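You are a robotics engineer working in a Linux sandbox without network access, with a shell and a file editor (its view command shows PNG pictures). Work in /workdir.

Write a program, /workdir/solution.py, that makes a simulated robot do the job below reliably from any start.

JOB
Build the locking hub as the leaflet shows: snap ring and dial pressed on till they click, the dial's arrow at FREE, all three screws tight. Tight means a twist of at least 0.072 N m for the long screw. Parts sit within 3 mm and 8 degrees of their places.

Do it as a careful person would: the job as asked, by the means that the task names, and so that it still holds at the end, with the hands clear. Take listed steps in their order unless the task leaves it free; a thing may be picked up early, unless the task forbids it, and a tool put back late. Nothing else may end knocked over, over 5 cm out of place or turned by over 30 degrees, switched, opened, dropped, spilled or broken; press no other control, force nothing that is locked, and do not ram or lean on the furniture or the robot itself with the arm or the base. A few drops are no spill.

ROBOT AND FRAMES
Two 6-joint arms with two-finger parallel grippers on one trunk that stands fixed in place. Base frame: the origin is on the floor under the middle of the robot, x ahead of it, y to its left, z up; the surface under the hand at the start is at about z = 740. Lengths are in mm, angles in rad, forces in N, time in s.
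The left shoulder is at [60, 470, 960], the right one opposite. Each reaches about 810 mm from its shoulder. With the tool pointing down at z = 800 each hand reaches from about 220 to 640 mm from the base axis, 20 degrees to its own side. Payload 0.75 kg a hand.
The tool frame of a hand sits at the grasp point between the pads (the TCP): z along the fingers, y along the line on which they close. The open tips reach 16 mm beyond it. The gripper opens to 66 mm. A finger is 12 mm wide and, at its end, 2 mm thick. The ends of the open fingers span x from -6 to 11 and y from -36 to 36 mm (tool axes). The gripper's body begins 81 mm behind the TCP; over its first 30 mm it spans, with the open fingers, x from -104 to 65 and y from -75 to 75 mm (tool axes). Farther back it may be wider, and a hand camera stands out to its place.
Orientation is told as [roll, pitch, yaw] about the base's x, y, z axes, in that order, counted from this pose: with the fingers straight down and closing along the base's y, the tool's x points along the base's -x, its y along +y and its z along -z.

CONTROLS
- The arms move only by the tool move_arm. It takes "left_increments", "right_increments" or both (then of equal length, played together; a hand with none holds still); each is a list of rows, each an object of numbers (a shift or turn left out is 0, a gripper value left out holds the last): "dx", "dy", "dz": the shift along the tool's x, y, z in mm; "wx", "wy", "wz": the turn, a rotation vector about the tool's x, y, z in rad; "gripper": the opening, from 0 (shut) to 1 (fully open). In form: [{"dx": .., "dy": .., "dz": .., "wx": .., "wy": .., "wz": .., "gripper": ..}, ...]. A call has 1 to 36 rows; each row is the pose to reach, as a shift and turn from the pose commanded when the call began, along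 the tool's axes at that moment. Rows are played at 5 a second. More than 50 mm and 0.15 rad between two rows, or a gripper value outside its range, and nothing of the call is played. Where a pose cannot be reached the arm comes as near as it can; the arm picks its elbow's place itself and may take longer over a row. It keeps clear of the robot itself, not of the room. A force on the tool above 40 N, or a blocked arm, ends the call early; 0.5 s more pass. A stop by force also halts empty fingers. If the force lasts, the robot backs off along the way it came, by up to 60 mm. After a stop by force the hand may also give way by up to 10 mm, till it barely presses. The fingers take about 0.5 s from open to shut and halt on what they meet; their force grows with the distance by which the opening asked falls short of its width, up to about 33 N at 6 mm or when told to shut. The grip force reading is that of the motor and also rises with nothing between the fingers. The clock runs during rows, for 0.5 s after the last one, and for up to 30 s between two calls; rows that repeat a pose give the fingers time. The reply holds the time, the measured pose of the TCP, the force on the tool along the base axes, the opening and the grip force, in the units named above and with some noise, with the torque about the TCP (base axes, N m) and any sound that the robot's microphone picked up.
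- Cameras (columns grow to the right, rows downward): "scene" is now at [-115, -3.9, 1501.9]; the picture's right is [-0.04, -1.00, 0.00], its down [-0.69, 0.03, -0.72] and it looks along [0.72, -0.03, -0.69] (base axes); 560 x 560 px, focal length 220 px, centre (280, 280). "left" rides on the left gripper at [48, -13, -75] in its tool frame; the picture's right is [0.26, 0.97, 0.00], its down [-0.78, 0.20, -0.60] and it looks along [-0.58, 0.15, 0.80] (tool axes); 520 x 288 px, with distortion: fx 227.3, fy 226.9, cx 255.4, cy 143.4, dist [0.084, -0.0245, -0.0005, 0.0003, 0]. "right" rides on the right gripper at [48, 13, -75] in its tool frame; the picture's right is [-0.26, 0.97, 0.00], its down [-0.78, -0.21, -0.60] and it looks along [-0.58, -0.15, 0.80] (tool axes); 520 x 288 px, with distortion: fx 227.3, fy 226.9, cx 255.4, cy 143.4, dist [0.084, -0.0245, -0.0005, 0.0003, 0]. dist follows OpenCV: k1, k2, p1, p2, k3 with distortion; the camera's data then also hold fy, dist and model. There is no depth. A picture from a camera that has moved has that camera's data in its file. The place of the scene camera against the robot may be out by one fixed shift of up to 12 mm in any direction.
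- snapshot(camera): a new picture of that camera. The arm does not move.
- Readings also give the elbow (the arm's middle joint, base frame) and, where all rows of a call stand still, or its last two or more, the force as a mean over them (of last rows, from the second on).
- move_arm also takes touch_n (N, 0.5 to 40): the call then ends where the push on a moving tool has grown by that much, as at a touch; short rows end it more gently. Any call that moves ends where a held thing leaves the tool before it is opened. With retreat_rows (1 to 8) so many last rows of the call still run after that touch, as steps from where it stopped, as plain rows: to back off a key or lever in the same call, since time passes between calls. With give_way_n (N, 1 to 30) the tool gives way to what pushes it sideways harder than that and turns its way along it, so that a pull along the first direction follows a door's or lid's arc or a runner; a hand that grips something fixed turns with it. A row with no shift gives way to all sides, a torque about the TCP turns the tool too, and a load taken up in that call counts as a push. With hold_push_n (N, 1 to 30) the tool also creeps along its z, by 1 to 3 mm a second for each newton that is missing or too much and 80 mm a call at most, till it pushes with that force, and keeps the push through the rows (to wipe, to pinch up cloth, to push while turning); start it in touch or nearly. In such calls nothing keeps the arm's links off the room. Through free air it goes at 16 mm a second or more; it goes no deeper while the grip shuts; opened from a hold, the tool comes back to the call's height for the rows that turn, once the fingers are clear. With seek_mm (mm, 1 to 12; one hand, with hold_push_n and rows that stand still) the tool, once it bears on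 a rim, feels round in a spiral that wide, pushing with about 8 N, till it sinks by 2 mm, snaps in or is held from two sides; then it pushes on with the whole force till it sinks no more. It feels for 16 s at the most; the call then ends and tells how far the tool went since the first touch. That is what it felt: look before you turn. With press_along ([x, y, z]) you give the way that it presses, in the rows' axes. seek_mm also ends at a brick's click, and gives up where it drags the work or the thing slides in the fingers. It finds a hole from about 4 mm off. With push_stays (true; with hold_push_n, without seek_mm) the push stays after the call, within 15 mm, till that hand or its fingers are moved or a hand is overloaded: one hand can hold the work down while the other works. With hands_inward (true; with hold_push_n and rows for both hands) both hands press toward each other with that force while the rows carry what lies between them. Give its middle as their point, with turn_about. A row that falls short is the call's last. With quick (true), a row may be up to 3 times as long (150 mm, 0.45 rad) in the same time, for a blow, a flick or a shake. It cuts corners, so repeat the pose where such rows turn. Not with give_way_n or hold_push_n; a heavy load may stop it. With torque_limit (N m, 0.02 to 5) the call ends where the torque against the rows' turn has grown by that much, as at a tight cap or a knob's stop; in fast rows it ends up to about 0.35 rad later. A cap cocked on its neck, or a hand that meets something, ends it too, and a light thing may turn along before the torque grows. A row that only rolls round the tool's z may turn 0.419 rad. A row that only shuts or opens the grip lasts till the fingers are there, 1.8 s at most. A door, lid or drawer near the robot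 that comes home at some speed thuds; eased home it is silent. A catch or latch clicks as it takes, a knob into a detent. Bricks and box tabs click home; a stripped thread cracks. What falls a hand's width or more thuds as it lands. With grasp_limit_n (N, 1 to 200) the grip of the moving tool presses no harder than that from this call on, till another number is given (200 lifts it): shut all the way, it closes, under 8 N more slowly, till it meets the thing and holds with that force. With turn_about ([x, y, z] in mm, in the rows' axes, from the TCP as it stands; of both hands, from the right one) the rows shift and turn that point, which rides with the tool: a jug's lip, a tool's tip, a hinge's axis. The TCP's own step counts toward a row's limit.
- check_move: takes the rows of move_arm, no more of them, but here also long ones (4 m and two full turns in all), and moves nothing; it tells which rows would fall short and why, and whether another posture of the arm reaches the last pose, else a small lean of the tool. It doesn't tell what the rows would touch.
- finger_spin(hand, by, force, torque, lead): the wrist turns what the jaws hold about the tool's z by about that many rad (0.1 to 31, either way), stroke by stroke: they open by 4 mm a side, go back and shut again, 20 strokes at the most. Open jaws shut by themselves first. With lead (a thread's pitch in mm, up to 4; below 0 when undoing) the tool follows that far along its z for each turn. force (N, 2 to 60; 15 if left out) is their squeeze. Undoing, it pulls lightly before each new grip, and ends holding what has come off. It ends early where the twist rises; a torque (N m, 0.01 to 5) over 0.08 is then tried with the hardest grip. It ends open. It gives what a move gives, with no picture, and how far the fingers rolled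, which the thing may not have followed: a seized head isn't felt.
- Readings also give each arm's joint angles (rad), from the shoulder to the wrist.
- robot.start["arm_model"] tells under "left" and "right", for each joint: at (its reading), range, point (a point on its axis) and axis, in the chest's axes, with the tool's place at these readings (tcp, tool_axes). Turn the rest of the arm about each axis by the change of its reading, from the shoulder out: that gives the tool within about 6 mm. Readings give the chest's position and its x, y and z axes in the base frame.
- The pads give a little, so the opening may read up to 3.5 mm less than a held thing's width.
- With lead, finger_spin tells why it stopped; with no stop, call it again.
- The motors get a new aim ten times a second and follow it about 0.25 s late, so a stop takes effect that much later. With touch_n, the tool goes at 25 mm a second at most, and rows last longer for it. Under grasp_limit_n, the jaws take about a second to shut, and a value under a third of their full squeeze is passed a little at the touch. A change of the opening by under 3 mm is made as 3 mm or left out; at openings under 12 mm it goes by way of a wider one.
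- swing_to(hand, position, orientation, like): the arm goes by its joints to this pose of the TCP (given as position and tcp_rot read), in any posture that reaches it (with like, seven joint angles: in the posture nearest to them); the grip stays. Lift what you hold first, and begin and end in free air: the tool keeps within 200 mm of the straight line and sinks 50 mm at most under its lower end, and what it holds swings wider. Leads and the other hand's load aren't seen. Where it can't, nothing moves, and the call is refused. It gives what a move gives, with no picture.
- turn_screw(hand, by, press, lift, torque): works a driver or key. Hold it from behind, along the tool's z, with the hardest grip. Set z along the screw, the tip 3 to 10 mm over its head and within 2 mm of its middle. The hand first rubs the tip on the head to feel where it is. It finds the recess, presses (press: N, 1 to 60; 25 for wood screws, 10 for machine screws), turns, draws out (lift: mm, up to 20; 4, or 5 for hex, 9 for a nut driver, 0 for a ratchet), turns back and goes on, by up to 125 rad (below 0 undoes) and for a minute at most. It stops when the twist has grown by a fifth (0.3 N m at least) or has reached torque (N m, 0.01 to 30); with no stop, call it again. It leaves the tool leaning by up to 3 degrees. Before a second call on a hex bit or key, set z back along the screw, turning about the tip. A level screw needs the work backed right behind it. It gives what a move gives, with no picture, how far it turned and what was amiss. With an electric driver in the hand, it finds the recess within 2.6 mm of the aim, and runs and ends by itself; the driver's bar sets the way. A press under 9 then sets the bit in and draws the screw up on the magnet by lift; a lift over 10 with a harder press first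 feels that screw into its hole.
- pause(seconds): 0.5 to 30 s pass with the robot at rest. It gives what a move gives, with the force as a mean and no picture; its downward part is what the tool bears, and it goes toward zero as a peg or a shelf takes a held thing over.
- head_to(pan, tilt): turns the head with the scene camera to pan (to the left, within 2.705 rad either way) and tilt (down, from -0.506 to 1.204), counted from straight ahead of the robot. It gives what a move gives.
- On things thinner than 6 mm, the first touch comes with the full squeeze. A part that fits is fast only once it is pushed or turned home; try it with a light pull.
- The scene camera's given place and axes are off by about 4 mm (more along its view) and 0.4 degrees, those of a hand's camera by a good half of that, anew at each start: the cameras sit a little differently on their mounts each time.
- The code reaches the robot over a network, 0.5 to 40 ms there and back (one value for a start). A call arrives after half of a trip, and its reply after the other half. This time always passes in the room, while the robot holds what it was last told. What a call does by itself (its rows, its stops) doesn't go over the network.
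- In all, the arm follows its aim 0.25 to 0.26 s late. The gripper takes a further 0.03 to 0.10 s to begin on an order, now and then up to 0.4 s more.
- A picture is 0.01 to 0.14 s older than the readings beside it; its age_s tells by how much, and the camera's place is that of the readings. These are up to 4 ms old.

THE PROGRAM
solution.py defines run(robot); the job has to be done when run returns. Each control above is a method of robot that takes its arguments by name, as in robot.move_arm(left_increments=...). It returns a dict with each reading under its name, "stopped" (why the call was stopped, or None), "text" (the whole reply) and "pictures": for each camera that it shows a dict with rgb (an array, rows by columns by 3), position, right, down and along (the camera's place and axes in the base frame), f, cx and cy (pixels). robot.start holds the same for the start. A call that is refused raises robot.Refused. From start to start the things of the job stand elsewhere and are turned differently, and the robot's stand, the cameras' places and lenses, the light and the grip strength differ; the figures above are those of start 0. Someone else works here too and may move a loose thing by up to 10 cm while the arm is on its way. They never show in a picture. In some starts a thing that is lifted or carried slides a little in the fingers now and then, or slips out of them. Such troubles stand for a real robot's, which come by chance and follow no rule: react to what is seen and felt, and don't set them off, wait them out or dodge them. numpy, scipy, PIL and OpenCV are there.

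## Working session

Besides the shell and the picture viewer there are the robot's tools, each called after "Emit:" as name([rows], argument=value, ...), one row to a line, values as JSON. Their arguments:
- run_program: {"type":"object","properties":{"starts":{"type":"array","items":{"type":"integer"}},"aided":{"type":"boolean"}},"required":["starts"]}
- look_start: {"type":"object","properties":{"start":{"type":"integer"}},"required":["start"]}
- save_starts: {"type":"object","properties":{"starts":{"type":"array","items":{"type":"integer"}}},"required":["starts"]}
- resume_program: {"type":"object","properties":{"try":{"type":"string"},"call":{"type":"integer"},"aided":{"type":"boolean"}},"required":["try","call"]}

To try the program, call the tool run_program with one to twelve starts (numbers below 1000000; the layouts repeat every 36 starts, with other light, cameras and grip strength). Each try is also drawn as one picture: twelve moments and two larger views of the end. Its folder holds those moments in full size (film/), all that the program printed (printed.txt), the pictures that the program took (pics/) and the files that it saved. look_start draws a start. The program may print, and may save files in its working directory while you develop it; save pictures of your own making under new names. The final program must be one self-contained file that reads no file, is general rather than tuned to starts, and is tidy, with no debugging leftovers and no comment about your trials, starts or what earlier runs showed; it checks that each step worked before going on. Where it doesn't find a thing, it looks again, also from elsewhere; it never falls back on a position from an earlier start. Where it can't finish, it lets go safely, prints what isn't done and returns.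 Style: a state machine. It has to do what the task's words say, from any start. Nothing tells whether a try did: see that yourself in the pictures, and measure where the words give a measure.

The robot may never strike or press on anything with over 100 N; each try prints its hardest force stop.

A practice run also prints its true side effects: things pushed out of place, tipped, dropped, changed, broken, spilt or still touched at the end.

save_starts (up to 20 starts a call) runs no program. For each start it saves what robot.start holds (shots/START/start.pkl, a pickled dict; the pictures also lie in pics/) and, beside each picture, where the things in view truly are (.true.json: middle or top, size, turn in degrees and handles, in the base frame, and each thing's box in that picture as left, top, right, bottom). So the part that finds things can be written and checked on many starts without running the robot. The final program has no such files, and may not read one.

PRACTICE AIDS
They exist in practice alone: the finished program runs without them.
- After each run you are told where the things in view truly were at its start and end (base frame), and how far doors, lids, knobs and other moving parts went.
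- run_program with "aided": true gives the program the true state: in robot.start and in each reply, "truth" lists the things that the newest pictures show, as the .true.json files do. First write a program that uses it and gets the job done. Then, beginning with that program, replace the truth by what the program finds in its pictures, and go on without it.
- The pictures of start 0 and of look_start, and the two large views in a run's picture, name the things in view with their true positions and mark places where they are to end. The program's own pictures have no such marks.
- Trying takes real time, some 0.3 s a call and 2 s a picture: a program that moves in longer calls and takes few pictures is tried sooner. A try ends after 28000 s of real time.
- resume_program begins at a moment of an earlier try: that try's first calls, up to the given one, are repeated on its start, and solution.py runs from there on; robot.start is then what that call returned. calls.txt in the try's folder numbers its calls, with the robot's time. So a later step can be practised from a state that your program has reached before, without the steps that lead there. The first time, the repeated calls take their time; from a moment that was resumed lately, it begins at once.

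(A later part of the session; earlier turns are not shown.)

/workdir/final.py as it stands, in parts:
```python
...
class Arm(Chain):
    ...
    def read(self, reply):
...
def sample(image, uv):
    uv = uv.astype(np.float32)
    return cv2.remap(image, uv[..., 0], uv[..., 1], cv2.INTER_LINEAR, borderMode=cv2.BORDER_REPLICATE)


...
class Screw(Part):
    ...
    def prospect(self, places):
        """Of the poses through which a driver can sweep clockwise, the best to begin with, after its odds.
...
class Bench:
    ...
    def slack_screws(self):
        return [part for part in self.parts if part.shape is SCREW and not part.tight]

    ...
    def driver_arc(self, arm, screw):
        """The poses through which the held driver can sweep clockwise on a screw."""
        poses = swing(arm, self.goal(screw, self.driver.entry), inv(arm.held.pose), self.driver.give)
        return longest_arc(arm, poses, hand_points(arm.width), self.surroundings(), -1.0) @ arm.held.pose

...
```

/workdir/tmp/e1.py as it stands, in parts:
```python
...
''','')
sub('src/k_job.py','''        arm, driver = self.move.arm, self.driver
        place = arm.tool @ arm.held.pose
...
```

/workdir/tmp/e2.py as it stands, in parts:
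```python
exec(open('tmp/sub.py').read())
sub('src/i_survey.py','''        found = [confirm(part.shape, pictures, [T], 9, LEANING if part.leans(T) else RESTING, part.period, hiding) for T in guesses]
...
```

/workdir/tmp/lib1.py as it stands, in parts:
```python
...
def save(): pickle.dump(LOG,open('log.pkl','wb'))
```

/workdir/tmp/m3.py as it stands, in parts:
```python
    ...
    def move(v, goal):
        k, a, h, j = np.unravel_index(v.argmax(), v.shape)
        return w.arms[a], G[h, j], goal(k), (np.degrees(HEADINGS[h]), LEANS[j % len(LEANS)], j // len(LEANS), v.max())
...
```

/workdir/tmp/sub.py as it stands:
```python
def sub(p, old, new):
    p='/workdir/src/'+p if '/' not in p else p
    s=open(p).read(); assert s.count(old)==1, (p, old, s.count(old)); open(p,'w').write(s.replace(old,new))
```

```bash
cd /workdir; sed -n '/^class Job/,$p' final.py | tail -n +421
```

```text
        pictures, marks, doubts, rest = self.stereo(arm)
        part.pose = home
        doubts[part] = doubt([2, 2, 12, 0.1, 0.1, 0.1])
        level = [shifted(home, UP * z) for z in np.arange(0, min(part.entry - part.seat, 40) + 3, 3.0)]
        hanging = [level[max(len(level) - k, 0)] @ pose(R=R) for R in TILTS[:8] for k in (2, 4) if not part.rod]

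        def best_fit(starts):
            return max((Fit([*marks, part], pictures, doubts, starts={part: start}, hiding=rest) for start in starts),
                       key=lambda fit: fit.score(part) + fit.score())

        def settled(starts):
            fit = best_fit(starts)
            turns = np.arange(0, 2 * np.pi, 0.2) if part.shape in (COVER, DIAL) else []
            return best_fit(fit.poses[part] @ pose(R=rot_z(turn)) for turn in turns) if len(turns) else fit

        fit = settled(level + hanging)
        if fit.score(part) < FAINT and not part.rod:
            _, part.pose = spot_leaning(part, pictures[0], home[:3, 3], 40)
            ray = unit(part.pose[:3, 3] - pictures[0].pose[:3, 3])
            astray = settled(shifted(part.pose, ray * depth) for depth in np.arange(-32, 17, 4))
            fit = astray if astray.score(part) > FAINT else fit
        self.adopt(arm, fit, pictures, marks)
        seen = min(fit.score(part, picture) for picture in pictures) > FAINT if part.dropped else fit.score(part) > UNSEEN
        part.pose = keep_turn(part, fit.poses[part], home) if seen else None
        self.cover_lifted = part.shape is SCREW and fit.score(marks[-1]) < FAINT
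        if part.pose is None:
            raise Trouble("the %s is not seen on the hub" % part.name)
        return self.judge

    def judge(self):
        """Decides what the part on the hub still needs."""
        part = self.part
        off = self.offset(part.pose, part.seat)
        pressed_home = self.move.arm.heard or part.shape is PIN and part.presses > 1
        centred = norm(off[:2]) < part.play + 1.5 and norm(off[3:5]) < 0.15
        lined_up = centred and abs(off[5]) < (0.1 if part.shape is not DIAL else 0.125 if pressed_home else 0.07)
        seated = lined_up and off[2] < (16.0 if part.shape is SCREW else 4.5 if pressed_home else 2.5)
        if seated and (pressed_home or not part.force or part.presses > 3):
            if part.shape not in (CAM, COVER, DIAL):
                part.pose = self.goal(part, part.seat, self.move.turn)
            self.fitted.append(part)
            part.fitting = self.move
            self.progress()
            return self.choose
        self.setbacks += 0.5
        if self.setbacks > PATIENCE:
            return self.finish
        if lined_up and part.force and part.pose[2, 3] < FLANGE + part.entry - 3 * (part.shape is SNAP_RING):
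            return self.press
        if part.shape is COVER and norm(off[:2]) < 7:
            return self.align if centred else self.coax
        return self.coax if part.sway > 0.2 and norm(off[:2]) < 7 and part.coaxed < 3 else self.plan

    def coax(self):
        """Draws a ring or the cover, which hangs on its mate, toward its high side with the shut fingertips."""
        arm, part, R = self.move.arm, self.part, self.move.axes
        centre, tip = apply(part.pose, [0, 0, part.height]), fingertip(R)
        way = unit(((self.goal(part, 0) - part.pose @ part.nose)[:3, 3] - 20 * part.pose[:3, 2]) * [1, 1, 0])
        T = pose([*centre[:2], max(centre[2], FLANGE + 33)] - R @ tip, R)
        self.travel(arm, shifted(T, UP * 16), 0.0)
        arm.approach(T, tip, 0.8)
        for place in (T, shifted(T, way * (part.shape.tubes[0, 3] + 3.0))):
            arm.line(shifted(place, UP * arm.miss(place, tip)[2]), 2.0, free=False)
            arm.sink(place, tip, -12.0, 3.0)
            arm.relax()
        arm.rise(22)
        part.coaxed += 1
        return self.inspect

    def align(self):
        """Turns the cover by a screw hole, with a corner of the shut fingertips, till it drops over the clutch ring's lugs."""
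        arm, cover = self.move.arm, self.part
        error, (hole, R) = self.offset(cover.pose, cover.seat)[5], self.cover_handle(arm, cover)
        tip, turn = fingertip(R), np.clip(-error - 0.03 * np.sign(error), -0.5, 0.5)
        T = pose(apply(cover.pose, hole) - R @ tip, R)
        self.travel(arm, shifted(T, UP * 16), 0.0)
        arm.approach(T, tip, 0.7)
        arm.sink(T, tip, -10.0, 3.0)
        arm.draw(T, tip, rot_z(yaw_of(cover.pose)) @ (rot_z(turn) @ hole - hole))
        arm.relax()
        arm.rise(22)
        return self.inspect

    def press(self):
        """Presses the part home with the fingertips."""
        arm, part, R = self.move.arm, self.part, self.move.axes
        tip = fingertip(R)
        T = pose(apply(part.pose, [0, 0, part.height]) - R @ tip, R)
        self.travel(arm, shifted(T, UP * 16), 20.0 if part.shape is SNAP_RING else 0.0)
        way = arm.approach(T, tip, 0.6)
        arm.follow([way(height) for height in (1.5, 0, -1.5)], free=False)
        for force in np.linspace(8, part.force, 6):
            stopped = arm.press(shifted(T, UP * (arm.miss(T, tip)[2] - 1.0)), tip, -UP * force, rows=2)
            if arm.heard or stopped:
                break
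        part.presses += 1
        self.setbacks += 0.5
        arm.relax()
        arm.rise(20)
        return self.inspect

    # -- states: the screws

    def run_down(self):
        """Runs a screw down with the fingers, stroke by stroke, just over the height at which they feel the cover."""
        screw = self.part
        arm, poses = self.finger_stroke(screw)
        if len(poses) < 6:
            raise Trouble("no hand can turn the screw")
        head, poses = apply(inv(poses[0]) @ screw.pose, [0, 0, 62]), poses[::2]
        self.use(arm)
        self.travel(arm, shifted(poses[len(poses) // 2], UP * 30), OPENING)
        self.take_bearings(arm)
        arm.follow([arm.joints(shifted(T, UP * 22)) for T in poses[len(poses) // 2::-1]], FINGER_GAP)
        way = arm.approach(poses[0], head, 1.0, 12.0, 20.0)
        arm.follow([way(height) for height in (9, 6, 3)], free=False, grasp_limit_n=200)
        floor = min(arm.sink(poses[0], head, -3.0, 6.0), 4.0)
        arm.relax()
        before, slips, lift = screw.owed, 0, 0.0
        while screw.owed > 0 and slips < 6:
            level = shifted(poses, UP * (floor + 1.0 + 0.05 * max(screw.owed - 12.0, 0)))
            start, stroke = heading_of(arm.tool), [arm.joints(shifted(T, UP * lift)) for T in level]
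            stopped = arm.follow([stroke[0], *stroke], 0.0, free=False)
            held, slipped = 6.2 < arm.width < 10.2 and not stopped, "left the tool" in (stopped or "")
            screw.owed -= max(wrap(start - heading_of(arm.tool)), 0.2) * (held or slipped)
            screw.owed *= not (slipped and screw.owed < 4.0)
            slips += 0 if held else 1 if slipped else 6
            arm.follow([stroke[-1]] * 2 + stroke[::-1] * (slips < 6), FINGER_GAP, free=False)
            lift = np.clip(lift - 0.5 * arm.miss(level[0], head)[2], -2.0, 3.0)
        arm.rise(25)
        if screw.owed <= 0 and not screw.tries:
            self.progress()
        if screw.owed <= 0 or screw.owed < before - 1.0:
            return self.choose
        screw.missed += 1
        if screw.missed == 2 and screw.owed == FULL_RUN:
            self.fitted.remove(screw)
            self.attempt, screw.dropped = screw.fitting, True
            return self.inspect
        raise Trouble("the fingers do not get hold of the screw")

    def study(self):
        """Looks down on a screw, or on the driver in its holder, to see how its cross is turned."""
        part = self.part
        top = apply(part.pose, [0, 0, part.height])
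        views = {arm: self.views_down(arm, top) for arm in self.arms}
        arm = min(views, key=lambda arm: min((cost for cost, _ in views[arm]), default=np.inf))
        self.use(arm)
        arm.set_trim(np.eye(4))
        self.travel(arm, ranked(views[arm]), OPENING)
        if part is self.driver:
            picture = arm.look()
            score, found = spot(DRIVER, [picture], [part.pose], 12, IN_HOLDER * [1, 1, 1, 1, 1, 5], part.period)
            clear, cross = score > UNSEEN, yaw_of(found)
            part.pose = part.pose @ pose(R=rot_z(clear * wrap(cross - yaw_of(part.pose), part.period)))
        else:
            self.take_bearings(arm)
            picture = arm.look()
            score, cross = cross_in(picture, top)
            clear, cross = score > SEEN, cross + self.chance.normal(0, 0.07 * max(part.tries - 2, 0))
        if clear or self.setbacks > 2:
            part.cross = cross
        self.setbacks += not clear
        return self.choose

    def ferry(self):
        """Draws the driver's holder over the table by the driver."""
        arm = self.move.arm
        place = arm.tool @ arm.held.pose
        self.driver_home = place if self.driver_home is None else self.driver_home
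        arm.draw(arm.tool, apply(arm.held.pose, UP * 30), (self.move.place - place)[:3, 3] * [1, 1, 0], 0.0, 12.0)
        self.leave()
        self.note_holder()
        if not self.slack_screws() and norm(self.driver_astray()) < 28.0:
            self.driver_home = None
        return self.choose

    def next_screw(self):
        """Chooses the screw that suits the grip on the driver best; if none does, the driver is put back."""
        arm = self.move.arm
        odds = [(screw.prospect(self.driver_arc(arm, screw))[0], screw) for screw in self.slack_screws() if screw.cross is not None]
        best, self.screw = best_of(odds)
        return self.tighten if best > 0.08 and tilt_of(arm.held.pose @ self.move.grip) < 0.3 else self.stow

    def tighten(self):
        """Sets the driver on the screw a little short of the recess's turn, and sweeps it round."""
        arm, driver, screw = self.move.arm, self.driver, self.screw
        self.move.turn = yaw_of(screw.prospect(self.driver_arc(arm, screw))[1]) - yaw_of(self.base.pose)
        driver.home, screw.tries = screw.home, screw.tries + 1
        if screw.tries % 2 == 0:
            screw.cross, screw.owed = None, 4 * np.pi * (screw.tries % 6 == 0)
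        self.travel(arm, self.aim(driver.entry + 13))
        screw.tight = self.enter() < driver.entry + 2.5 and self.twist()
        arm.relax()
        arm.rise(18)
        self.use(arm)
        self.in_hand(arm, [arm.look()])
        if screw.tight:
            self.progress()
        return self.next_screw

    def twist(self):
        """Sweeps the driver round under a push; tells whether the twist rose to its limit, twice at the same turn."""
        arm, driver, stops = self.move.arm, self.driver, []
        self.park(arm.partner)
        tip, places = arm.held.pose[:3, 3], self.driver_arc(arm, self.screw)
        height = min(arm.sink(self.aim(driver.entry), tip, -2.5, 6.0), 0.5)
        poses, turns = shifted(places @ inv(arm.held.pose), UP * (height - 0.7)), yaw_of(places)
        while len(stops) < 8 and len(poses):
            here = yaw_of(arm.tool @ arm.held.pose)
            ahead = poses[abs(wrap(turns - here)).argmin():][:36]
            arm.press(ahead[0], tip, -UP * DRIVER_PUSH, rows=2)
            stopped = arm.sweep(ahead[1:], tip, -UP * DRIVER_PUSH, torque_limit=TWISTS[len(stops) % 2])
            stops.append(yaw_of(arm.tool @ arm.held.pose))
            if "torque" not in (stopped or ""):
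                break
            if len(stops) > 1 and abs(wrap(stops[-1] - stops[-2])) < 0.35:
                return True
        return False

    def stow(self):
        """Puts the driver back in its holder."""
        arm, (q, held) = self.move.arm, self.driver_rest
        self.use(arm)
        arm.set_trim(np.eye(4))
        rest = arm.true_pose(q) @ held
        self.travel(arm, self.holding_at(shifted(rest, UP * 54)))
        for k in range(12):
            self.in_hand(arm, [arm.look()])
            T, tip = self.holding_at(shifted(rest, polar(1.4 * k ** 0.5, 2.4 * k))), arm.held.pose[:3, 3]
            arm.approach(shifted(T, UP * 39), tip, 0.8)
            if arm.sink(T, tip, 2.0, 3.0) < 12.0:
                self.let_go(arm)
                return self.choose
        raise Trouble("the driver does not go into its holder")

    # -- states: setbacks, and the end

    def recover(self):
        """Frees the hands after a setback. A part that is still held is tried again or put down."""
        for arm in self.arms:
            arm.grip(None)
            if not arm.holds():
                if arm.held:
                    place = self.goal(self.part, self.part.entry)
                    over_hub = self.attempt is self.move and norm((arm.tool @ arm.held.pose - place)[:2, 3]) < 20
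                    self.part.pose, self.part.dropped, arm.held = place if over_hub else None, True, None
                arm.grip(min(arm.width + 8, OPENING))
            arm.unwind()
            if arm.tool[2, 3] < 900:
                arm.line(arm.raised(arm.tool, arm.tool[2, 3] + 35), 6.0)
        holding = any(arm.held for arm in self.arms)
        if self.setbacks > PATIENCE + 3 * holding:
            return self.finish
        if not self.floors:
            return self.prepare
        if not holding:
            if self.setbacks % 4 >= 3:
                self.survey()
            return self.choose
        if self.part is self.driver:
            return self.stow
        if self.part.shape is SCREW:
            self.part.mate = COVER
            return self.insert
        way_down = self.way_down(self.move.arm, inv(self.move.arm.held.pose) if self.part.rod else self.move.grip)
        if self.move.place is None and (way_down.worth < 0 or self.part.rod and self.setbacks < 3):
            return self.insert
        self.move = way_down if way_down.worth >= 0 else self.move
        return self.set_down

    def finish(self):
        """Lets go of what is still held, on whatever is under it, and takes the hands away."""
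        for arm in self.arms:
            if arm.held:
                arm.sink(arm.tool, PINCH, TABLE - arm.tool[2, 3], 3.0)
                self.let_go(arm)
            self.park(arm)
        return None

    def report(self):
        undone = ["the %s is not fitted" % part.name for part in self.parts if part not in self.fitted]
        undone += ["a screw is not tight" for screw in self.slack_screws() if screw in self.fitted]
        print("Not done: %s." % "; ".join(undone) if undone else "The hub is built.")


def run(robot):
    job = Job(robot)
    state = job.prepare
    while state:
        try:
            state = state()
        except (Trouble, robot.Refused, np.linalg.LinAlgError) as trouble:
            print("Setback: %s." % trouble)
            job.setbacks += 1
            state = job.recover if job.setbacks < PATIENCE + 8 else None
    job.report()
```

```bash
cd /workdir; cat > tmp/e3.py <<'EOF'
exec(open('tmp/sub.py').read())
sub('src/k_job.py','''        arm = self.move.arm
        odds = [(screw.prospect(self.driver_arc(arm, screw))[0], screw) for screw in self.slack_screws() if screw.cross is not None]
''','''        arm, studied = self.move.arm, [screw for screw in self.slack_screws() if screw.cross is not None]
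        odds = [(screw.prospect(self.driver_arc(arm, screw))[0], screw) for screw in studied]
''')
EOF
python3 tmp/e3.py; python3 strip.py; cp final.py solution.py; python3 -c "import solution; print('ok')"; grep -n "say(\|truth\|REC\|open(" solution.py; mkdir -p old/src_069; cp src/*.py old/src_069/; cp final.py old/final_069.py
python3 -c "
import random
r=random.SystemRandom(); L=r.sample(range(36),12); print([36*r.randrange(10,2000)+l for l in L], L)"
```

```text
unused globals []
unused attrs []
2760 lines; longest 130 0
ok
[50125, 42798, 3330, 29045, 39152, 6466, 7837, 7476, 66293, 71352, 62451, 29064] [13, 30, 18, 29, 20, 22, 25, 24, 17, 0, 27, 12]
```

Emit:
run_program(starts=[50125,42798,3330,29045,39152,6466,7837,7476,66293,71352,62451,29064], aided=false)

```text
start 50125: the program ran to its end; ended at 2747 s after 1702 calls; force stops 0; side effects: none; picture: runs/069_start50125/film.png
truly, at the start (base frame, mm): dowel pin middle [530.0, 38.0, 753.0], turned -26.0 degrees; dowel pin middle [281.0, 178.0, 753.0], turned -174.0 degrees; bronze thrust washer middle [362.0, 134.0, 766.0], turned -85.0 degrees; drive gear middle [482.0, 151.0, 757.0], turned 65.0 degrees; return spring middle [345.0, -109.0, 753.0], turned 7.0 degrees; hub body middle [385.0, -296.0, 757.0], turned 18.0 degrees; clutch ring middle [378.0, -467.0, 747.0], turned -54.0 degrees; nylon cam middle [619.0, -522.0, 753.0], turned 5.0 degrees; hub cover middle [589.0, -184.0, 750.0], turned 150.0 degrees; snap ring middle [362.0, 64.0, 767.0], turned -85.0 degrees; long screw middle [566.0, 215.0, 784.0], turned -93.0 degrees; long screw middle [563.0, 175.0, 784.0], turned -93.0 degrees; long screw middle [561.0, 135.0, 784.0], turned -93.0 degrees; hub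 dial middle [487.0, -433.0, 752.0], turned 59.0 degrees; gear board middle [397.0, 127.0, 753.0], turned -85.0 degrees; long screw holder middle [563.0, 175.0, 766.0], turned -93.0 degrees
truly, at the end (base frame, mm): hub body middle [495.0, -65.0, 787.0], turned -90.0 degrees; hub cover middle [494.0, -65.0, 814.0], turned -90.0 degrees; long screw middle [471.0, -36.0, 796.0], turned -96.0 degrees; long screw middle [533.0, -65.0, 796.0], turned -55.0 degrees; long screw middle [471.0, -94.0, 796.0], turned -97.0 degrees; hub dial middle [494.0, -65.0, 837.0], turned -89.0 degrees; gear board middle [397.0, 126.0, 753.0], turned -85.0 degrees; stubby screwdriver middle [615.0, -400.0, 794.0], turned -100.0 degrees; screwdriver holder middle [617.0, -396.0, 760.0], turned -111.0 degrees; long screw holder middle [563.0, 175.0, 766.0], turned -93.0 degrees
Setback: the two views of the hub body do not agree.
Setback: the hub body is not where it was.
Setback: the fingers do not get hold of the screw.
The hub is built.

start 42798: the program ran to its end; ended at 2060 s after 1238 calls; force stops 0; side effects: none; picture: runs/069_start42798/film.png
truly, at the start (base frame, mm): dowel pin middle [443.0, 329.0, 753.0], turned -36.0 degrees; dowel pin middle [290.0, 146.0, 753.0], turned -104.0 degrees; bronze thrust washer middle [378.0, 210.0, 766.0], turned -87.0 degrees; drive gear middle [343.0, -45.0, 750.0], turned -111.0 degrees; return spring middle [489.0, 129.0, 765.0], turned 154.0 degrees; hub body middle [359.0, -306.0, 757.0], turned -3.0 degrees; clutch ring middle [413.0, -417.0, 747.0], turned -20.0 degrees; nylon cam middle [620.0, -360.0, 753.0], turned 41.0 degrees; hub cover middle [468.0, -166.0, 750.0], turned -82.0 degrees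; snap ring middle [376.0, 140.0, 767.0], turned -87.0 degrees; long screw middle [571.0, 220.0, 784.0], turned -91.0 degrees; long screw middle [570.0, 180.0, 784.0], turned -91.0 degrees; long screw middle [570.0, 140.0, 784.0], turned -91.0 degrees; hub dial middle [353.0, -166.0, 752.0], turned -174.0 degrees; gear board middle [413.0, 202.0, 753.0], turned -87.0 degrees; stubby screwdriver middle [663.0, -247.0, 794.0], turned -78.0 degrees
truly, at the end (base frame, mm): hub body middle [494.0, -15.0, 787.0], turned -90.0 degrees; hub cover middle [494.0, -15.0, 814.0], turned -90.0 degrees; long screw middle [533.0, -15.0, 796.0], turned -26.0 degrees; long screw middle [471.0, 14.0, 796.0], turned -116.0 degrees; long screw middle [471.0, -44.0, 796.0], turned -141.0 degrees; hub dial middle [494.0, -15.0, 837.0], turned -88.0 degrees; gear board middle [413.0, 202.0, 753.0], turned -87.0 degrees; long screw holder middle [570.0, 180.0, 766.0], turned -91.0 degrees; stubby screwdriver middle [663.0, -246.0, 794.0], turned -86.0 degrees
Setback: the two views of the long screw do not agree.
The hub is built.

start 3330: the program ran to its end; ended at 2034 s after 1212 calls; force stops 1, the hardest at 40 N; side effects: none; picture: runs/069_start3330/film.png
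truly, at the start (base frame, mm): dowel pin middle [402.0, 245.0, 765.0], turned 124.0 degrees; dowel pin middle [345.0, 29.0, 753.0], turned 165.0 degrees; bronze thrust washer middle [356.0, 249.0, 766.0], turned -92.0 degrees; drive gear middle [291.0, 210.0, 750.0], turned 117.0 degrees; return spring middle [475.0, 74.0, 757.0], turned 106.0 degrees; hub body middle [391.0, -132.0, 757.0], turned -72.0 degrees; clutch ring middle [413.0, -278.0, 747.0], turned 83.0 degrees; nylon cam middle [341.0, -490.0, 753.0], turned 129.0 degrees; hub cover middle [539.0, -137.0, 750.0], turned 177.0 degrees; snap ring middle [348.0, 179.0, 767.0], turned -92.0 degrees; long screw middle [578.0, 201.0, 784.0], turned -89.0 degrees; long screw middle [579.0, 161.0, 784.0], turned -89.0 degrees; long screw middle [579.0, 121.0, 784.0], turned -89.0 degrees; hub dial middle [522.0, -268.0, 752.0], turned 168.0 degrees; gear board middle [391.0, 238.0, 753.0], turned -92.0 degrees; long screw holder middle [579.0, 161.0, 766.0], turned -89.0 degrees
truly, at the end (base frame, mm): hub body middle [495.0, -15.0, 787.0], turned -90.0 degrees; hub cover middle [494.0, -16.0, 814.0], turned -90.0 degrees; long screw middle [533.0, -15.0, 796.0], turned -78.0 degrees; long screw middle [471.0, -44.0, 796.0], turned 158.0 degrees; long screw middle [471.0, 14.0, 796.0], turned -111.0 degrees; hub dial middle [494.0, -16.0, 837.0], turned -89.0 degrees; gear board middle [391.0, 238.0, 753.0], turned -92.0 degrees; stubby screwdriver middle [630.0, -350.0, 794.0], turned -78.0 degrees; screwdriver holder middle [630.0, -347.0, 760.0], turned -88.0 degrees; long screw holder middle [578.0, 162.0, 766.0], turned -89.0 degrees
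The hub is built.

start 29045: the program ran to its end; ended at 2284 s after 1399 calls; force stops 2, the hardest at 42 N; side effects: none; picture: runs/069_start29045/film.png
truly, at the start (base frame, mm): dowel pin middle [516.0, 356.0, 753.0], turned 66.0 degrees; dowel pin middle [573.0, 454.0, 753.0], turned -66.0 degrees; bronze thrust washer middle [367.0, 389.0, 766.0], turned -93.0 degrees; drive gear middle [309.0, 332.0, 756.0], turned 81.0 degrees; return spring middle [573.0, 95.0, 757.0], turned -72.0 degrees; hub body middle [367.0, 75.0, 757.0], turned 96.0 degrees; clutch ring middle [366.0, -147.0, 747.0], turned -179.0 degrees; nylon cam middle [446.0, -36.0, 753.0], turned 56.0 degrees; hub cover middle [554.0, -3.0, 750.0], turned -8.0 degrees; snap ring middle [358.0, 320.0, 767.0], turned -93.0 degrees; long screw middle [584.0, 361.0, 784.0], turned -79.0 degrees; long screw middle [591.0, 322.0, 784.0], turned -79.0 degrees; hub dial middle [507.0, -196.0, 752.0], turned 121.0 degrees; gear board middle [401.0, 377.0, 753.0], turned -93.0 degrees; stubby screwdriver middle [614.0, -167.0, 794.0], turned -100.0 degrees; screwdriver holder middle [613.0, -163.0, 760.0], turned -94.0 degrees
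truly, at the end (base frame, mm): hub body middle [495.0, 135.0, 787.0], turned -90.0 degrees; hub cover middle [494.0, 135.0, 814.0], turned -90.0 degrees; long screw middle [532.0, 135.0, 796.0], turned -50.0 degrees; long screw middle [471.0, 164.0, 796.0], turned -125.0 degrees; long screw middle [471.0, 106.0, 796.0], turned -135.0 degrees; hub dial middle [494.0, 135.0, 837.0], turned -91.0 degrees; gear board middle [401.0, 377.0, 753.0], turned -93.0 degrees; long screw holder middle [591.0, 322.0, 766.0], turned -79.0 degrees; stubby screwdriver middle [614.0, -168.0, 794.0], turned -122.0 degrees; screwdriver holder middle [613.0, -163.0, 760.0], turned -94.0 degrees
Setback: the dowel pin is not where it was.
The hub is built.

start 39152: the program ran to its end; ended at 3225 s after 2079 calls; force stops 1, the hardest at 41 N; side effects: hub driver holder was pushed out of place; picture: runs/069_start39152/film.png
truly, at the start (base frame, mm): dowel pin middle [468.0, 220.0, 753.0], turned -64.0 degrees; bronze thrust washer middle [424.0, 371.0, 766.0], turned -85.0 degrees; drive gear middle [410.0, 145.0, 750.0], turned -168.0 degrees; return spring middle [511.0, 396.0, 765.0], turned -110.0 degrees; hub body middle [404.0, -47.0, 757.0], turned -160.0 degrees; clutch ring middle [489.0, -155.0, 747.0], turned -5.0 degrees; nylon cam middle [432.0, -274.0, 753.0], turned 114.0 degrees; hub cover middle [660.0, 82.0, 750.0], turned 142.0 degrees; snap ring middle [425.0, 301.0, 767.0], turned -85.0 degrees; long screw middle [685.0, 303.0, 784.0], turned -116.0 degrees; long screw middle [667.0, 267.0, 784.0], turned -116.0 degrees; long screw middle [649.0, 231.0, 784.0], turned -116.0 degrees; hub dial middle [511.0, 28.0, 752.0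], turned -164.0 degrees; gear board middle [460.0, 364.0, 753.0], turned -85.0 degrees; stubby screwdriver middle [696.0, -91.0, 794.0], turned -105.0 degrees; screwdriver holder middle [695.0, -87.0, 760.0], turned -99.0 degrees
truly, at the end (base frame, mm): hub body middle [545.0, 135.0, 787.0], turned -90.0 degrees; nylon cam middle [545.0, 134.0, 818.0], turned -140.0 degrees; hub cover middle [544.0, 134.0, 814.0], turned -90.0 degrees; long screw middle [583.0, 135.0, 796.0], turned -56.0 degrees; hub dial middle [511.0, 27.0, 752.0], turned -165.0 degrees; gear board middle [460.0, 364.0, 753.0], turned -85.0 degrees; long screw holder middle [667.0, 267.0, 766.0], turned -116.0 degrees
Setback: the two views of the return spring do not agree.
Setback: the return spring is not where it was.
Setback: the hand was stopped on its way.
Setback: the hand was stopped on its way.
Setback: the hand was stopped on its way.
Setback: the hand was stopped on its way.
Setback: the hand was stopped on its way.
Setback: the hand was stopped on its way.
Setback: the hand was stopped on its way.
Setback: the hand was stopped on its way.
Setback: the hand was stopped on its way.
Setback: the hand was stopped on its way.
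Setback: the hand was stopped on its way.
Setback: the hand was stopped on its way.
Setback: the hand was stopped on its way.
Setback: the hand was stopped on its way.
Setback: the hand was stopped on its way.
Setback: the hand was stopped on its way.
Setback: the hand was stopped on its way.
Not done: the hub dial is not fitted; a screw is not tight; a screw is not tight; a screw is not tight.

start 6466: the program ran to its end; ended at 2463 s after 1445 calls; force stops 2, the hardest at 41 N; side effects: none; picture: runs/069_start6466/film.png
truly, at the start (base frame, mm): dowel pin middle [613.0, 166.0, 753.0], turned -3.0 degrees; dowel pin middle [375.0, 20.0, 765.0], turned 91.0 degrees; bronze thrust washer middle [314.0, 143.0, 766.0], turned -111.0 degrees; drive gear middle [432.0, 329.0, 750.0], turned 21.0 degrees; return spring middle [277.0, 231.0, 753.0], turned 37.0 degrees; hub body middle [328.0, -98.0, 757.0], turned -154.0 degrees; clutch ring middle [281.0, -397.0, 747.0], turned -30.0 degrees; nylon cam middle [563.0, -136.0, 753.0], turned -143.0 degrees; hub cover middle [431.0, -236.0, 750.0], turned 150.0 degrees; long screw middle [603.0, 58.0, 784.0], turned -123.0 degrees; long screw middle [582.0, 24.0, 784.0], turned -123.0 degrees; long screw middle [560.0, -10.0, 784.0], turned -123.0 degrees; hub dial middle [575.0, -467.0, 752.0], turned -34.0 degrees; gear board middle [343.0, 121.0, 753.0], turned -111.0 degrees; long screw holder middle [582.0, 24.0, 766.0], turned -123.0 degrees; stubby screwdriver middle [579.0, -310.0, 794.0], turned -83.0 degrees
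truly, at the end (base frame, mm): hub body middle [445.0, -65.0, 787.0], turned -90.0 degrees; hub cover middle [446.0, -65.0, 814.0], turned -89.0 degrees; long screw middle [421.0, -94.0, 796.0], turned 146.0 degrees; long screw middle [421.0, -36.0, 796.0], turned 42.0 degrees; long screw middle [482.0, -65.0, 796.0], turned -145.0 degrees; hub dial middle [446.0, -65.0, 837.0], turned -88.0 degrees; stubby screwdriver middle [579.0, -311.0, 794.0], turned -75.0 degrees; screwdriver holder middle [577.0, -306.0, 760.0], turned -77.0 degrees; gear board middle [343.0, 121.0, 753.0], turned -111.0 degrees
Setback: the hand was stopped on its way.
Setback: the hand was stopped on its way.
The hub is built.

start 7837: the program ran to its end; ended at 2603 s after 1619 calls; force stops 1, the hardest at 43 N; side effects: none; picture: runs/069_start7837/film.png
truly, at the start (base frame, mm): dowel pin middle [338.0, 184.0, 753.0], turned 17.0 degrees; dowel pin middle [664.0, 210.0, 753.0], turned -176.0 degrees; bronze thrust washer middle [416.0, 217.0, 766.0], turned -95.0 degrees; drive gear middle [311.0, 321.0, 750.0], turned -112.0 degrees; return spring middle [313.0, 52.0, 753.0], turned 132.0 degrees; hub body middle [407.0, -140.0, 757.0], turned -176.0 degrees; clutch ring middle [388.0, -261.0, 747.0], turned 136.0 degrees; nylon cam middle [428.0, -415.0, 753.0], turned -62.0 degrees; hub cover middle [575.0, -154.0, 750.0], turned 114.0 degrees; snap ring middle [405.0, 148.0, 767.0], turned -95.0 degrees; long screw middle [586.0, 242.0, 784.0], turned -84.0 degrees; long screw middle [590.0, 203.0, 784.0], turned -84.0 degrees; long screw middle [594.0, 163.0, 784.0], turned -84.0 degrees; hub dial middle [502.0, -260.0, 752.0], turned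 -95.0 degrees; gear board middle [450.0, 204.0, 753.0], turned -95.0 degrees; stubby screwdriver middle [537.0, -367.0, 794.0], turned -66.0 degrees
truly, at the end (base frame, mm): hub body middle [495.0, -16.0, 787.0], turned -89.0 degrees; hub cover middle [494.0, -15.0, 814.0], turned -90.0 degrees; long screw middle [471.0, 14.0, 796.0], turned -137.0 degrees; long screw middle [533.0, -15.0, 796.0], turned -48.0 degrees; long screw middle [471.0, -44.0, 796.0], turned -114.0 degrees; hub dial middle [494.0, -15.0, 837.0], turned -89.0 degrees; stubby screwdriver middle [535.0, -366.0, 794.0], turned -62.0 degrees; screwdriver holder middle [534.0, -364.0, 760.0], turned -60.0 degrees; gear board middle [450.0, 204.0, 753.0], turned -95.0 degrees; long screw holder middle [589.0, 203.0, 766.0], turned -84.0 degrees
Setback: the cover clings to a finger.
Setback: the fingers do not get hold of the screw.
Setback: the fingers do not get hold of the screw.
Setback: the driver does not go into its holder.
The hub is built.

start 7476: the program ran to its end; ended at 1993 s after 1196 calls; force stops 1, the hardest at 46 N; side effects: none; picture: runs/069_start7476/film.png
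truly, at the start (base frame, mm): dowel pin middle [403.0, 138.0, 753.0], turned -107.0 degrees; dowel pin middle [418.0, 260.0, 765.0], turned 157.0 degrees; bronze thrust washer middle [332.0, 275.0, 766.0], turned -83.0 degrees; drive gear middle [450.0, 103.0, 758.0], turned 170.0 degrees; return spring middle [321.0, 428.0, 753.0], turned -41.0 degrees; hub body middle [299.0, -101.0, 757.0], turned -71.0 degrees; clutch ring middle [340.0, -303.0, 747.0], turned 69.0 degrees; nylon cam middle [566.0, -102.0, 753.0], turned 168.0 degrees; hub cover middle [322.0, 19.0, 750.0], turned -92.0 degrees; snap ring middle [335.0, 205.0, 767.0], turned -83.0 degrees; long screw middle [530.0, 222.0, 784.0], turned -92.0 degrees; long screw middle [528.0, 182.0, 784.0], turned -92.0 degrees; long screw middle [527.0, 142.0, 784.0], turned -92.0 degrees; hub dial middle [475.0, -104.0, 752.0], turned -151.0 degrees; stubby screwdriver middle [555.0, -209.0, 794.0], turned -59.0 degrees; gear board middle [367.0, 269.0, 753.0], turned -83.0 degrees
truly, at the end (base frame, mm): hub body middle [446.0, 35.0, 787.0], turned -90.0 degrees; hub cover middle [445.0, 34.0, 814.0], turned -90.0 degrees; long screw middle [421.0, 6.0, 796.0], turned -126.0 degrees; long screw middle [482.0, 35.0, 796.0], turned -126.0 degrees; long screw middle [421.0, 64.0, 796.0], turned -112.0 degrees; hub dial middle [445.0, 34.0, 837.0], turned -88.0 degrees; gear board middle [367.0, 269.0, 753.0], turned -83.0 degrees; stubby screwdriver middle [555.0, -209.0, 794.0], turned -58.0 degrees; long screw holder middle [527.0, 183.0, 766.0], turned -93.0 degrees; screwdriver holder middle [551.0, -206.0, 760.0], turned -52.0 degrees
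The hub is built.

start 66293: the program ran to its end; ended at 2377 s after 1495 calls; force stops 1, the hardest at 40 N; side effects: none; picture: runs/069_start66293/film.png
truly, at the start (base frame, mm): bronze thrust washer middle [365.0, 186.0, 766.0], turned -87.0 degrees; drive gear middle [375.0, 29.0, 750.0], turned -59.0 degrees; return spring middle [322.0, -128.0, 753.0], turned -138.0 degrees; hub body middle [446.0, -332.0, 757.0], turned 140.0 degrees; clutch ring middle [267.0, -260.0, 747.0], turned -75.0 degrees; nylon cam middle [331.0, -523.0, 753.0], turned 68.0 degrees; hub cover middle [572.0, -41.0, 750.0], turned -45.0 degrees; snap ring middle [364.0, 116.0, 767.0], turned -87.0 degrees; long screw middle [595.0, 174.0, 784.0], turned -85.0 degrees; long screw middle [598.0, 134.0, 784.0], turned -85.0 degrees; hub dial middle [491.0, -189.0, 752.0], turned 104.0 degrees; gear board middle [401.0, 178.0, 753.0], turned -87.0 degrees; stubby screwdriver middle [581.0, -252.0, 794.0], turned -64.0 degrees; screwdriver holder middle [578.0, -250.0, 760.0], turned -58.0 degrees; long screw holder middle [598.0, 134.0, 766.0], turned -85.0 degrees; hub leaflet middle [783.0, -68.0, 873.0], turned -92.0 degrees
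truly, at the end (base frame, mm): hub body middle [445.0, -65.0, 787.0], turned -90.0 degrees; hub cover middle [445.0, -66.0, 814.0], turned -90.0 degrees; long screw middle [421.0, -36.0, 796.0], turned 104.0 degrees; long screw middle [482.0, -65.0, 796.0], turned -92.0 degrees; long screw middle [421.0, -94.0, 796.0], turned -108.0 degrees; hub dial middle [445.0, -66.0, 837.0], turned -90.0 degrees; gear board middle [401.0, 178.0, 753.0], turned -87.0 degrees; stubby screwdriver middle [581.0, -254.0, 794.0], turned -52.0 degrees; screwdriver holder middle [577.0, -250.0, 760.0], turned -58.0 degrees
Setback: the hand was stopped on its way.
Setback: the hand was stopped on its way.
Setback: the hand was stopped on its way.
Setback: the hand was stopped on its way.
Setback: the hand was stopped on its way.
The hub is built.

start 71352: the program ran to its end; ended at 2014 s after 1194 calls; force stops 0; side effects: none; picture: runs/069_start71352/film.png
truly, at the start (base frame, mm): dowel pin middle [466.0, 19.0, 753.0], turned -149.0 degrees; dowel pin middle [429.0, 261.0, 765.0], turned 70.0 degrees; bronze thrust washer middle [386.0, 173.0, 766.0], turned -90.0 degrees; drive gear middle [331.0, 19.0, 750.0], turned -38.0 degrees; return spring middle [363.0, 305.0, 753.0], turned -169.0 degrees; hub body middle [412.0, -253.0, 757.0], turned -100.0 degrees; clutch ring middle [359.0, -393.0, 747.0], turned 104.0 degrees; nylon cam middle [481.0, -543.0, 753.0], turned -22.0 degrees; hub cover middle [598.0, -135.0, 750.0], turned -37.0 degrees; snap ring middle [381.0, 103.0, 767.0], turned -90.0 degrees; long screw middle [627.0, 186.0, 784.0], turned -76.0 degrees; long screw middle [637.0, 147.0, 784.0], turned -76.0 degrees; long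 screw middle [647.0, 109.0, 784.0], turned -76.0 degrees; hub dial middle [506.0, -432.0, 752.0], turned -170.0 degrees; stubby screwdriver middle [605.0, -363.0, 794.0], turned -63.0 degrees; gear board middle [421.0, 163.0, 753.0], turned -90.0 degrees
truly, at the end (base frame, mm): hub body middle [495.0, -64.0, 787.0], turned -90.0 degrees; hub cover middle [494.0, -65.0, 814.0], turned -90.0 degrees; long screw middle [471.0, -36.0, 796.0], turned -160.0 degrees; long screw middle [533.0, -65.0, 796.0], turned -91.0 degrees; long screw middle [471.0, -94.0, 796.0], turned -160.0 degrees; hub dial middle [494.0, -65.0, 837.0], turned -91.0 degrees; gear board middle [422.0, 162.0, 753.0], turned -90.0 degrees; stubby screwdriver middle [603.0, -364.0, 794.0], turned -42.0 degrees; screwdriver holder middle [601.0, -360.0, 760.0], turned -56.0 degrees
The hub is built.

start 62451: the program ran to its end; ended at 2240 s after 1377 calls; force stops 3, the hardest at 45 N; side effects: none; picture: runs/069_start62451/film.png
truly, at the start (base frame, mm): dowel pin middle [462.0, 335.0, 765.0], turned 163.0 degrees; bronze thrust washer middle [401.0, 240.0, 766.0], turned -81.0 degrees; drive gear middle [464.0, -75.0, 760.0], turned -102.0 degrees; return spring middle [353.0, 74.0, 753.0], turned -168.0 degrees; hub body middle [373.0, -63.0, 757.0], turned -6.0 degrees; clutch ring middle [329.0, -365.0, 747.0], turned 39.0 degrees; nylon cam middle [464.0, -218.0, 753.0], turned -147.0 degrees; hub cover middle [606.0, -143.0, 750.0], turned -125.0 degrees; snap ring middle [407.0, 170.0, 767.0], turned -81.0 degrees; long screw middle [588.0, 222.0, 784.0], turned -81.0 degrees; long screw middle [594.0, 182.0, 784.0], turned -81.0 degrees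; long screw middle [600.0, 143.0, 784.0], turned -81.0 degrees; hub dial middle [571.0, -346.0, 752.0], turned -53.0 degrees; gear board middle [437.0, 236.0, 753.0], turned -81.0 degrees; stubby screwdriver middle [606.0, -270.0, 794.0], turned -91.0 degrees; long screw holder middle [594.0, 182.0, 766.0], turned -81.0 degrees
truly, at the end (base frame, mm): hub body middle [495.0, -15.0, 787.0], turned -90.0 degrees; hub cover middle [495.0, -16.0, 814.0], turned -89.0 degrees; long screw middle [532.0, -15.0, 796.0], turned -102.0 degrees; long screw middle [471.0, 14.0, 796.0], turned -111.0 degrees; long screw middle [471.0, -44.0, 796.0], turned -104.0 degrees; hub dial middle [495.0, -16.0, 837.0], turned -90.0 degrees; gear board middle [437.0, 236.0, 753.0], turned -81.0 degrees; stubby screwdriver middle [606.0, -270.0, 794.0], turned -93.0 degrees; screwdriver holder middle [603.0, -267.0, 760.0], turned -84.0 degrees; long screw holder middle [591.0, 184.0, 766.0], turned -81.0 degrees
Setback: the two views of the clutch ring do not agree.
Setback: the clutch ring is not where it was.
Setback: the fingers do not get hold of the screw.
The hub is built.

start 29064: the program ran to its end; ended at 1962 s after 1191 calls; force stops 0; side effects: none; picture: runs/069_start29064/film.png
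truly, at the start (base frame, mm): dowel pin middle [606.0, 134.0, 753.0], turned 151.0 degrees; dowel pin middle [474.0, 257.0, 753.0], turned -101.0 degrees; bronze thrust washer middle [302.0, 151.0, 766.0], turned -67.0 degrees; drive gear middle [433.0, 78.0, 758.0], turned 132.0 degrees; return spring middle [561.0, 0.0, 753.0], turned 172.0 degrees; hub body middle [446.0, -413.0, 757.0], turned -24.0 degrees; clutch ring middle [315.0, -227.0, 747.0], turned 52.0 degrees; nylon cam middle [340.0, -537.0, 753.0], turned -172.0 degrees; hub cover middle [583.0, -175.0, 750.0], turned 58.0 degrees; snap ring middle [324.0, 85.0, 767.0], turned -67.0 degrees; long screw middle [543.0, 183.0, 784.0], turned -105.0 degrees; long screw middle [533.0, 145.0, 784.0], turned -105.0 degrees; long screw middle [523.0, 106.0, 784.0], turned -105.0 degrees; hub dial middle [426.0, -176.0, 752.0], turned -157.0 degrees; stubby screwdriver middle [531.0, -299.0, 794.0], turned -97.0 degrees; gear board middle [338.0, 156.0, 753.0], turned -67.0 degrees
truly, at the end (base frame, mm): hub body middle [445.0, -65.0, 787.0], turned -90.0 degrees; hub cover middle [445.0, -66.0, 814.0], turned -90.0 degrees; long screw middle [421.0, -36.0, 796.0], turned -67.0 degrees; long screw middle [421.0, -94.0, 796.0], turned -134.0 degrees; long screw middle [483.0, -65.0, 796.0], turned 149.0 degrees; hub dial middle [445.0, -66.0, 837.0], turned -91.0 degrees; stubby screwdriver middle [530.0, -299.0, 794.0], turned -93.0 degrees; screwdriver holder middle [529.0, -295.0, 760.0], turned -91.0 degrees; gear board middle [338.0, 156.0, 753.0], turned -67.0 degrees; long screw holder middle [532.0, 145.0, 766.0], turned -106.0 degrees
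The hub is built.
```

```bash
cd /workdir; ls runs/069_start39152 | head; tail -150 runs/069_start39152/calls.txt | cut -c1-220 | head -150
```

```text
calls.txt
film
film.png
pics
printed.txt
solution.py
1930 3007.8 s move_arm
1931 3008.2 s check_move
1932 3015.3 s move_arm
1933 3015.4 s snapshot
1934 3016.4 s snapshot
1935 3017.1 s check_move
1936 3024.8 s move_arm
1937 3030.9 s move_arm
1938 3031.0 s snapshot
1939 3032.5 s snapshot
1940 3032.9 s check_move
1941 3040.6 s move_arm
1942 3042.0 s move_arm
1943 3042.0 s check_move
1944 3049.8 s move_arm
1945 3051.5 s move_arm
1946 3051.5 s snapshot
1947 3052.6 s check_move
1948 3060.3 s move_arm
1949 3061.7 s move_arm
1950 3061.9 s check_move
1951 3067.0 s move_arm
1952 3067.0 s snapshot
1953 3067.2 s check_move
1954 3070.5 s move_arm
1955 3070.5 s snapshot
1956 3071.8 s move_arm
1957 3073.9 s move_arm
1958 3075.2 s move_arm
1959 3076.6 s move_arm
1960 3078.7 s move_arm
1961 3078.7 s snapshot
1962 3079.1 s check_move
1963 3084.2 s move_arm
1964 3085.6 s move_arm
1965 3085.7 s check_move
1966 3089.4 s move_arm
1967 3089.4 s snapshot
1968 3090.8 s snapshot
1969 3091.2 s check_move
1970 3091.2 s check_move
1971 3094.3 s move_arm
1972 3094.3 s snapshot
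1973 3095.2 s snapshot
1974 3095.2 s snapshot
1975 3099.2 s move_arm
1976 3101.3 s move_arm
1977 3103.5 s move_arm
1978 3105.7 s move_arm
1979 3107.0 s move_arm
1980 3107.0 s snapshot
1981 3107.1 s snapshot
1982 3108.6 s check_move
1983 3113.9 s move_arm
1984 3115.0 s move_arm
1985 3116.0 s move_arm
1986 3116.9 s move_arm
1987 3117.8 s move_arm
1988 3125.8 s move_arm
1989 3126.7 s move_arm
1990 3127.8 s move_arm
1991 3127.8 s snapshot
1992 3128.3 s check_move
1993 3134.9 s move_arm
1994 3136.0 s move_arm
1995 3136.1 s check_move
1996 3141.0 s move_arm
1997 3141.0 s snapshot
1998 3142.4 s snapshot
1999 3142.7 s check_move
2000 3147.2 s move_arm
2001 3148.3 s move_arm
2002 3149.4 s move_arm
2003 3150.6 s move_arm
2004 3152.3 s move_arm
2005 3152.5 s check_move
2006 3153.4 s move_arm
2007 3154.5 s move_arm
2008 3155.6 s move_arm
2009 3156.8 s move_arm
2010 3157.5 s move_arm
2011 3157.7 s check_move
2012 3158.4 s move_arm
2013 3159.5 s move_arm
2014 3160.7 s move_arm
2015 3161.8 s move_arm
2016 3162.5 s move_arm
2017 3162.8 s check_move
2018 3163.5 s move_arm
2019 3164.6 s move_arm
2020 3165.8 s move_arm
2021 3166.9 s move_arm
2022 3167.6 s move_arm
2023 3167.9 s check_move
2024 3168.7 s move_arm
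2025 3169.8 s move_arm
2026 3170.9 s move_arm
2027 3172.0 s move_arm
2028 3172.8 s move_arm
2029 3173.0 s check_move
2030 3173.7 s move_arm
2031 3174.8 s move_arm
2032 3175.9 s move_arm
2033 3177.1 s move_arm
2034 3177.8 s move_arm
2035 3178.0 s check_move
2036 3178.7 s move_arm
2037 3179.8 s move_arm
2038 3180.9 s move_arm
2039 3182.1 s move_arm
2040 3182.8 s move_arm
2041 3183.0 s check_move
2042 3183.8 s move_arm
2043 3184.9 s move_arm
2044 3186.0 s move_arm
2045 3187.1 s move_arm
2046 3187.8 s move_arm
2047 3188.1 s check_move
2048 3188.9 s move_arm
2049 3190.0 s move_arm
2050 3191.1 s move_arm
2051 3192.2 s move_arm
2052 3193.0 s move_arm
2053 3193.2 s check_move
2054 3193.9 s move_arm
2055 3195.0 s move_arm
2056 3196.1 s move_arm
2057 3197.2 s move_arm
2058 3198.0 s move_arm
2059 3198.2 s check_move
2060 3199.0 s move_arm
2061 3200.1 s move_arm
2062 3201.2 s move_arm
2063 3202.4 s move_arm
2064 3203.1 s move_arm
2065 3203.3 s check_move
2066 3204.0 s move_arm
2067 3205.1 s move_arm
2068 3206.2 s move_arm
2069 3207.4 s move_arm
2070 3208.1 s move_arm
2071 3210.0 s move_arm
2072 3210.9 s move_arm
2073 3211.9 s move_arm
2074 3213.0 s move_arm
2075 3214.9 s move_arm
2076 3215.2 s check_move
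2077 3220.5 s move_arm
2078 3220.5 s check_move
2079 3225.0 s move_arm
```

View /workdir/runs/069_start39152/film.png

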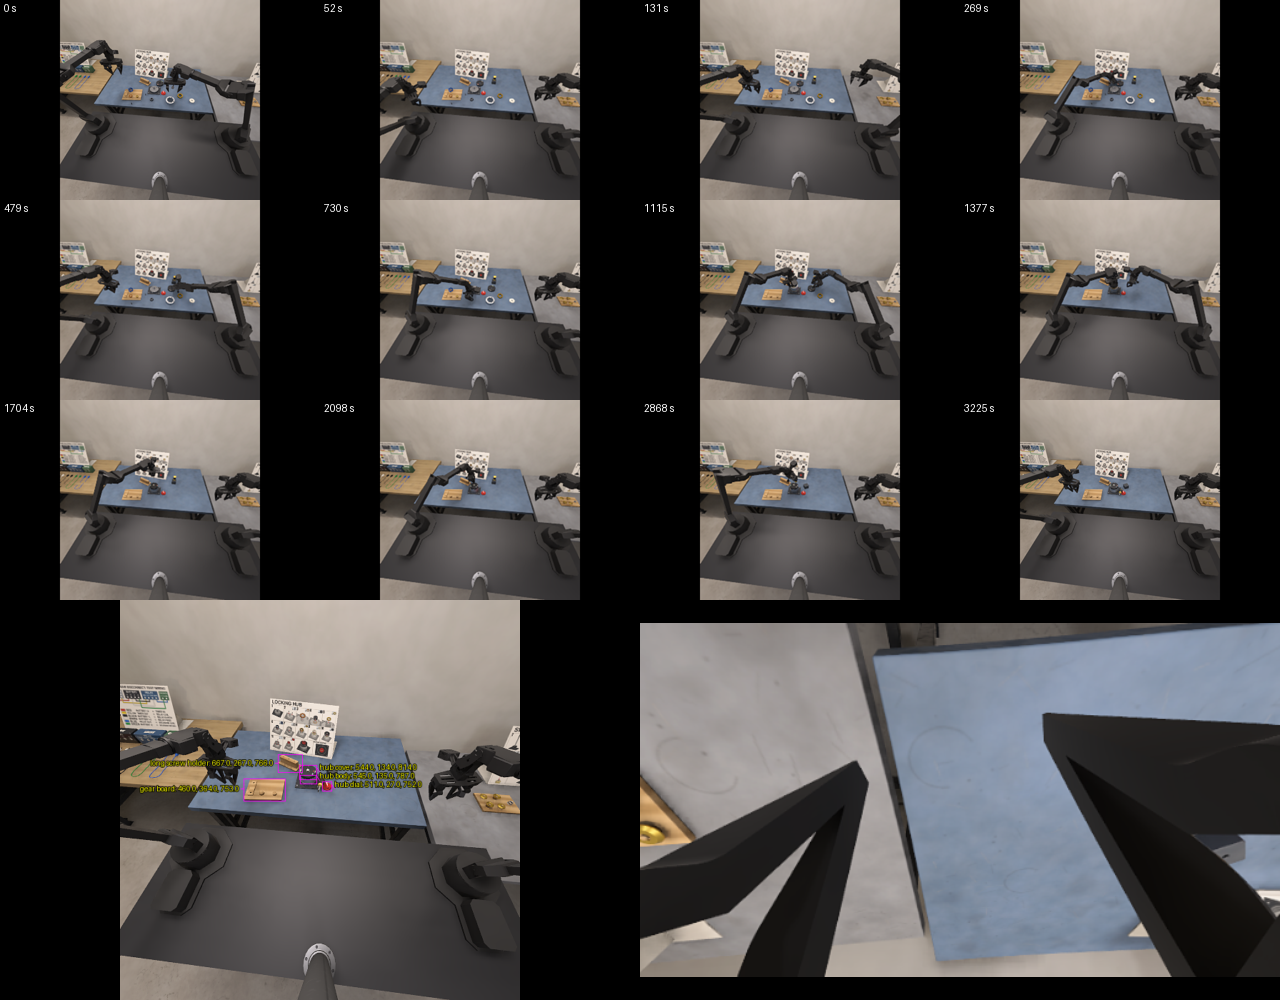

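```bash
cd /workdir; ls runs/069_start39152/film; ls runs/069_start39152/pics | tail -30 | tr '\n' ' '; python3 - <<'EOF'
from PIL import Image
import glob
fs=sorted(glob.glob('runs/069_start39152/film/*'))
print([ (f.split('/')[-1], Image.open(f).size) for f in fs if f.endswith(('png','jpg'))][-4:])
ps=sorted(glob.glob('runs/069_start39152/pics/*.png'), key=lambda f:int(f.split('/')[-1].split('_')[0]))
print(len(ps))
sel=ps[-12:]
W=Image.new('RGB',(520*3,288*4))
for i,f in enumerate(sel): W.paste(Image.open(f).convert('RGB').resize((520,288)),(520*(i%3),288*(i//3)))
W.save('tmp/fail_last.png'); print([f.split('/')[-1] for f in sel])
EOF
```

```text
00_0s.png
01_52s.png
02_131s.png
03_269s.png
04_479s.png
05_730s.png
06_1115s.png
07_1377s.png
08_1704s.png
09_2098s.png
10_2868s.png
11_3225s.png
930_right.json 930_right.png 934_right.json 934_right.png 946_left.json 946_left.png 950_left.json 950_left.png 958_left.json 958_left.png 964_right.json 964_right.png 965_left.json 965_left.png 966_right.json 966_right.png 972_left.json 972_left.png 973_right.json 973_right.png 980_left.json 980_left.png 981_right.json 981_right.png 986_right.json 986_right.png 990_right.json 990_right.png 996_right.json 996_right.png [('08_1704s.png', (640, 400)), ('09_2098s.png', (640, 400)), ('10_2868s.png', (640, 400)), ('11_3225s.png', (640, 400))]
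422
['2026_left.png', '2032_left.png', '2038_right.png', '2039_right.png', '2043_right.png', '2044_left.png', '2045_right.png', '2051_left.png', '2052_right.png', '2062_left.png', '2068_right.png', '2069_right.png']
```

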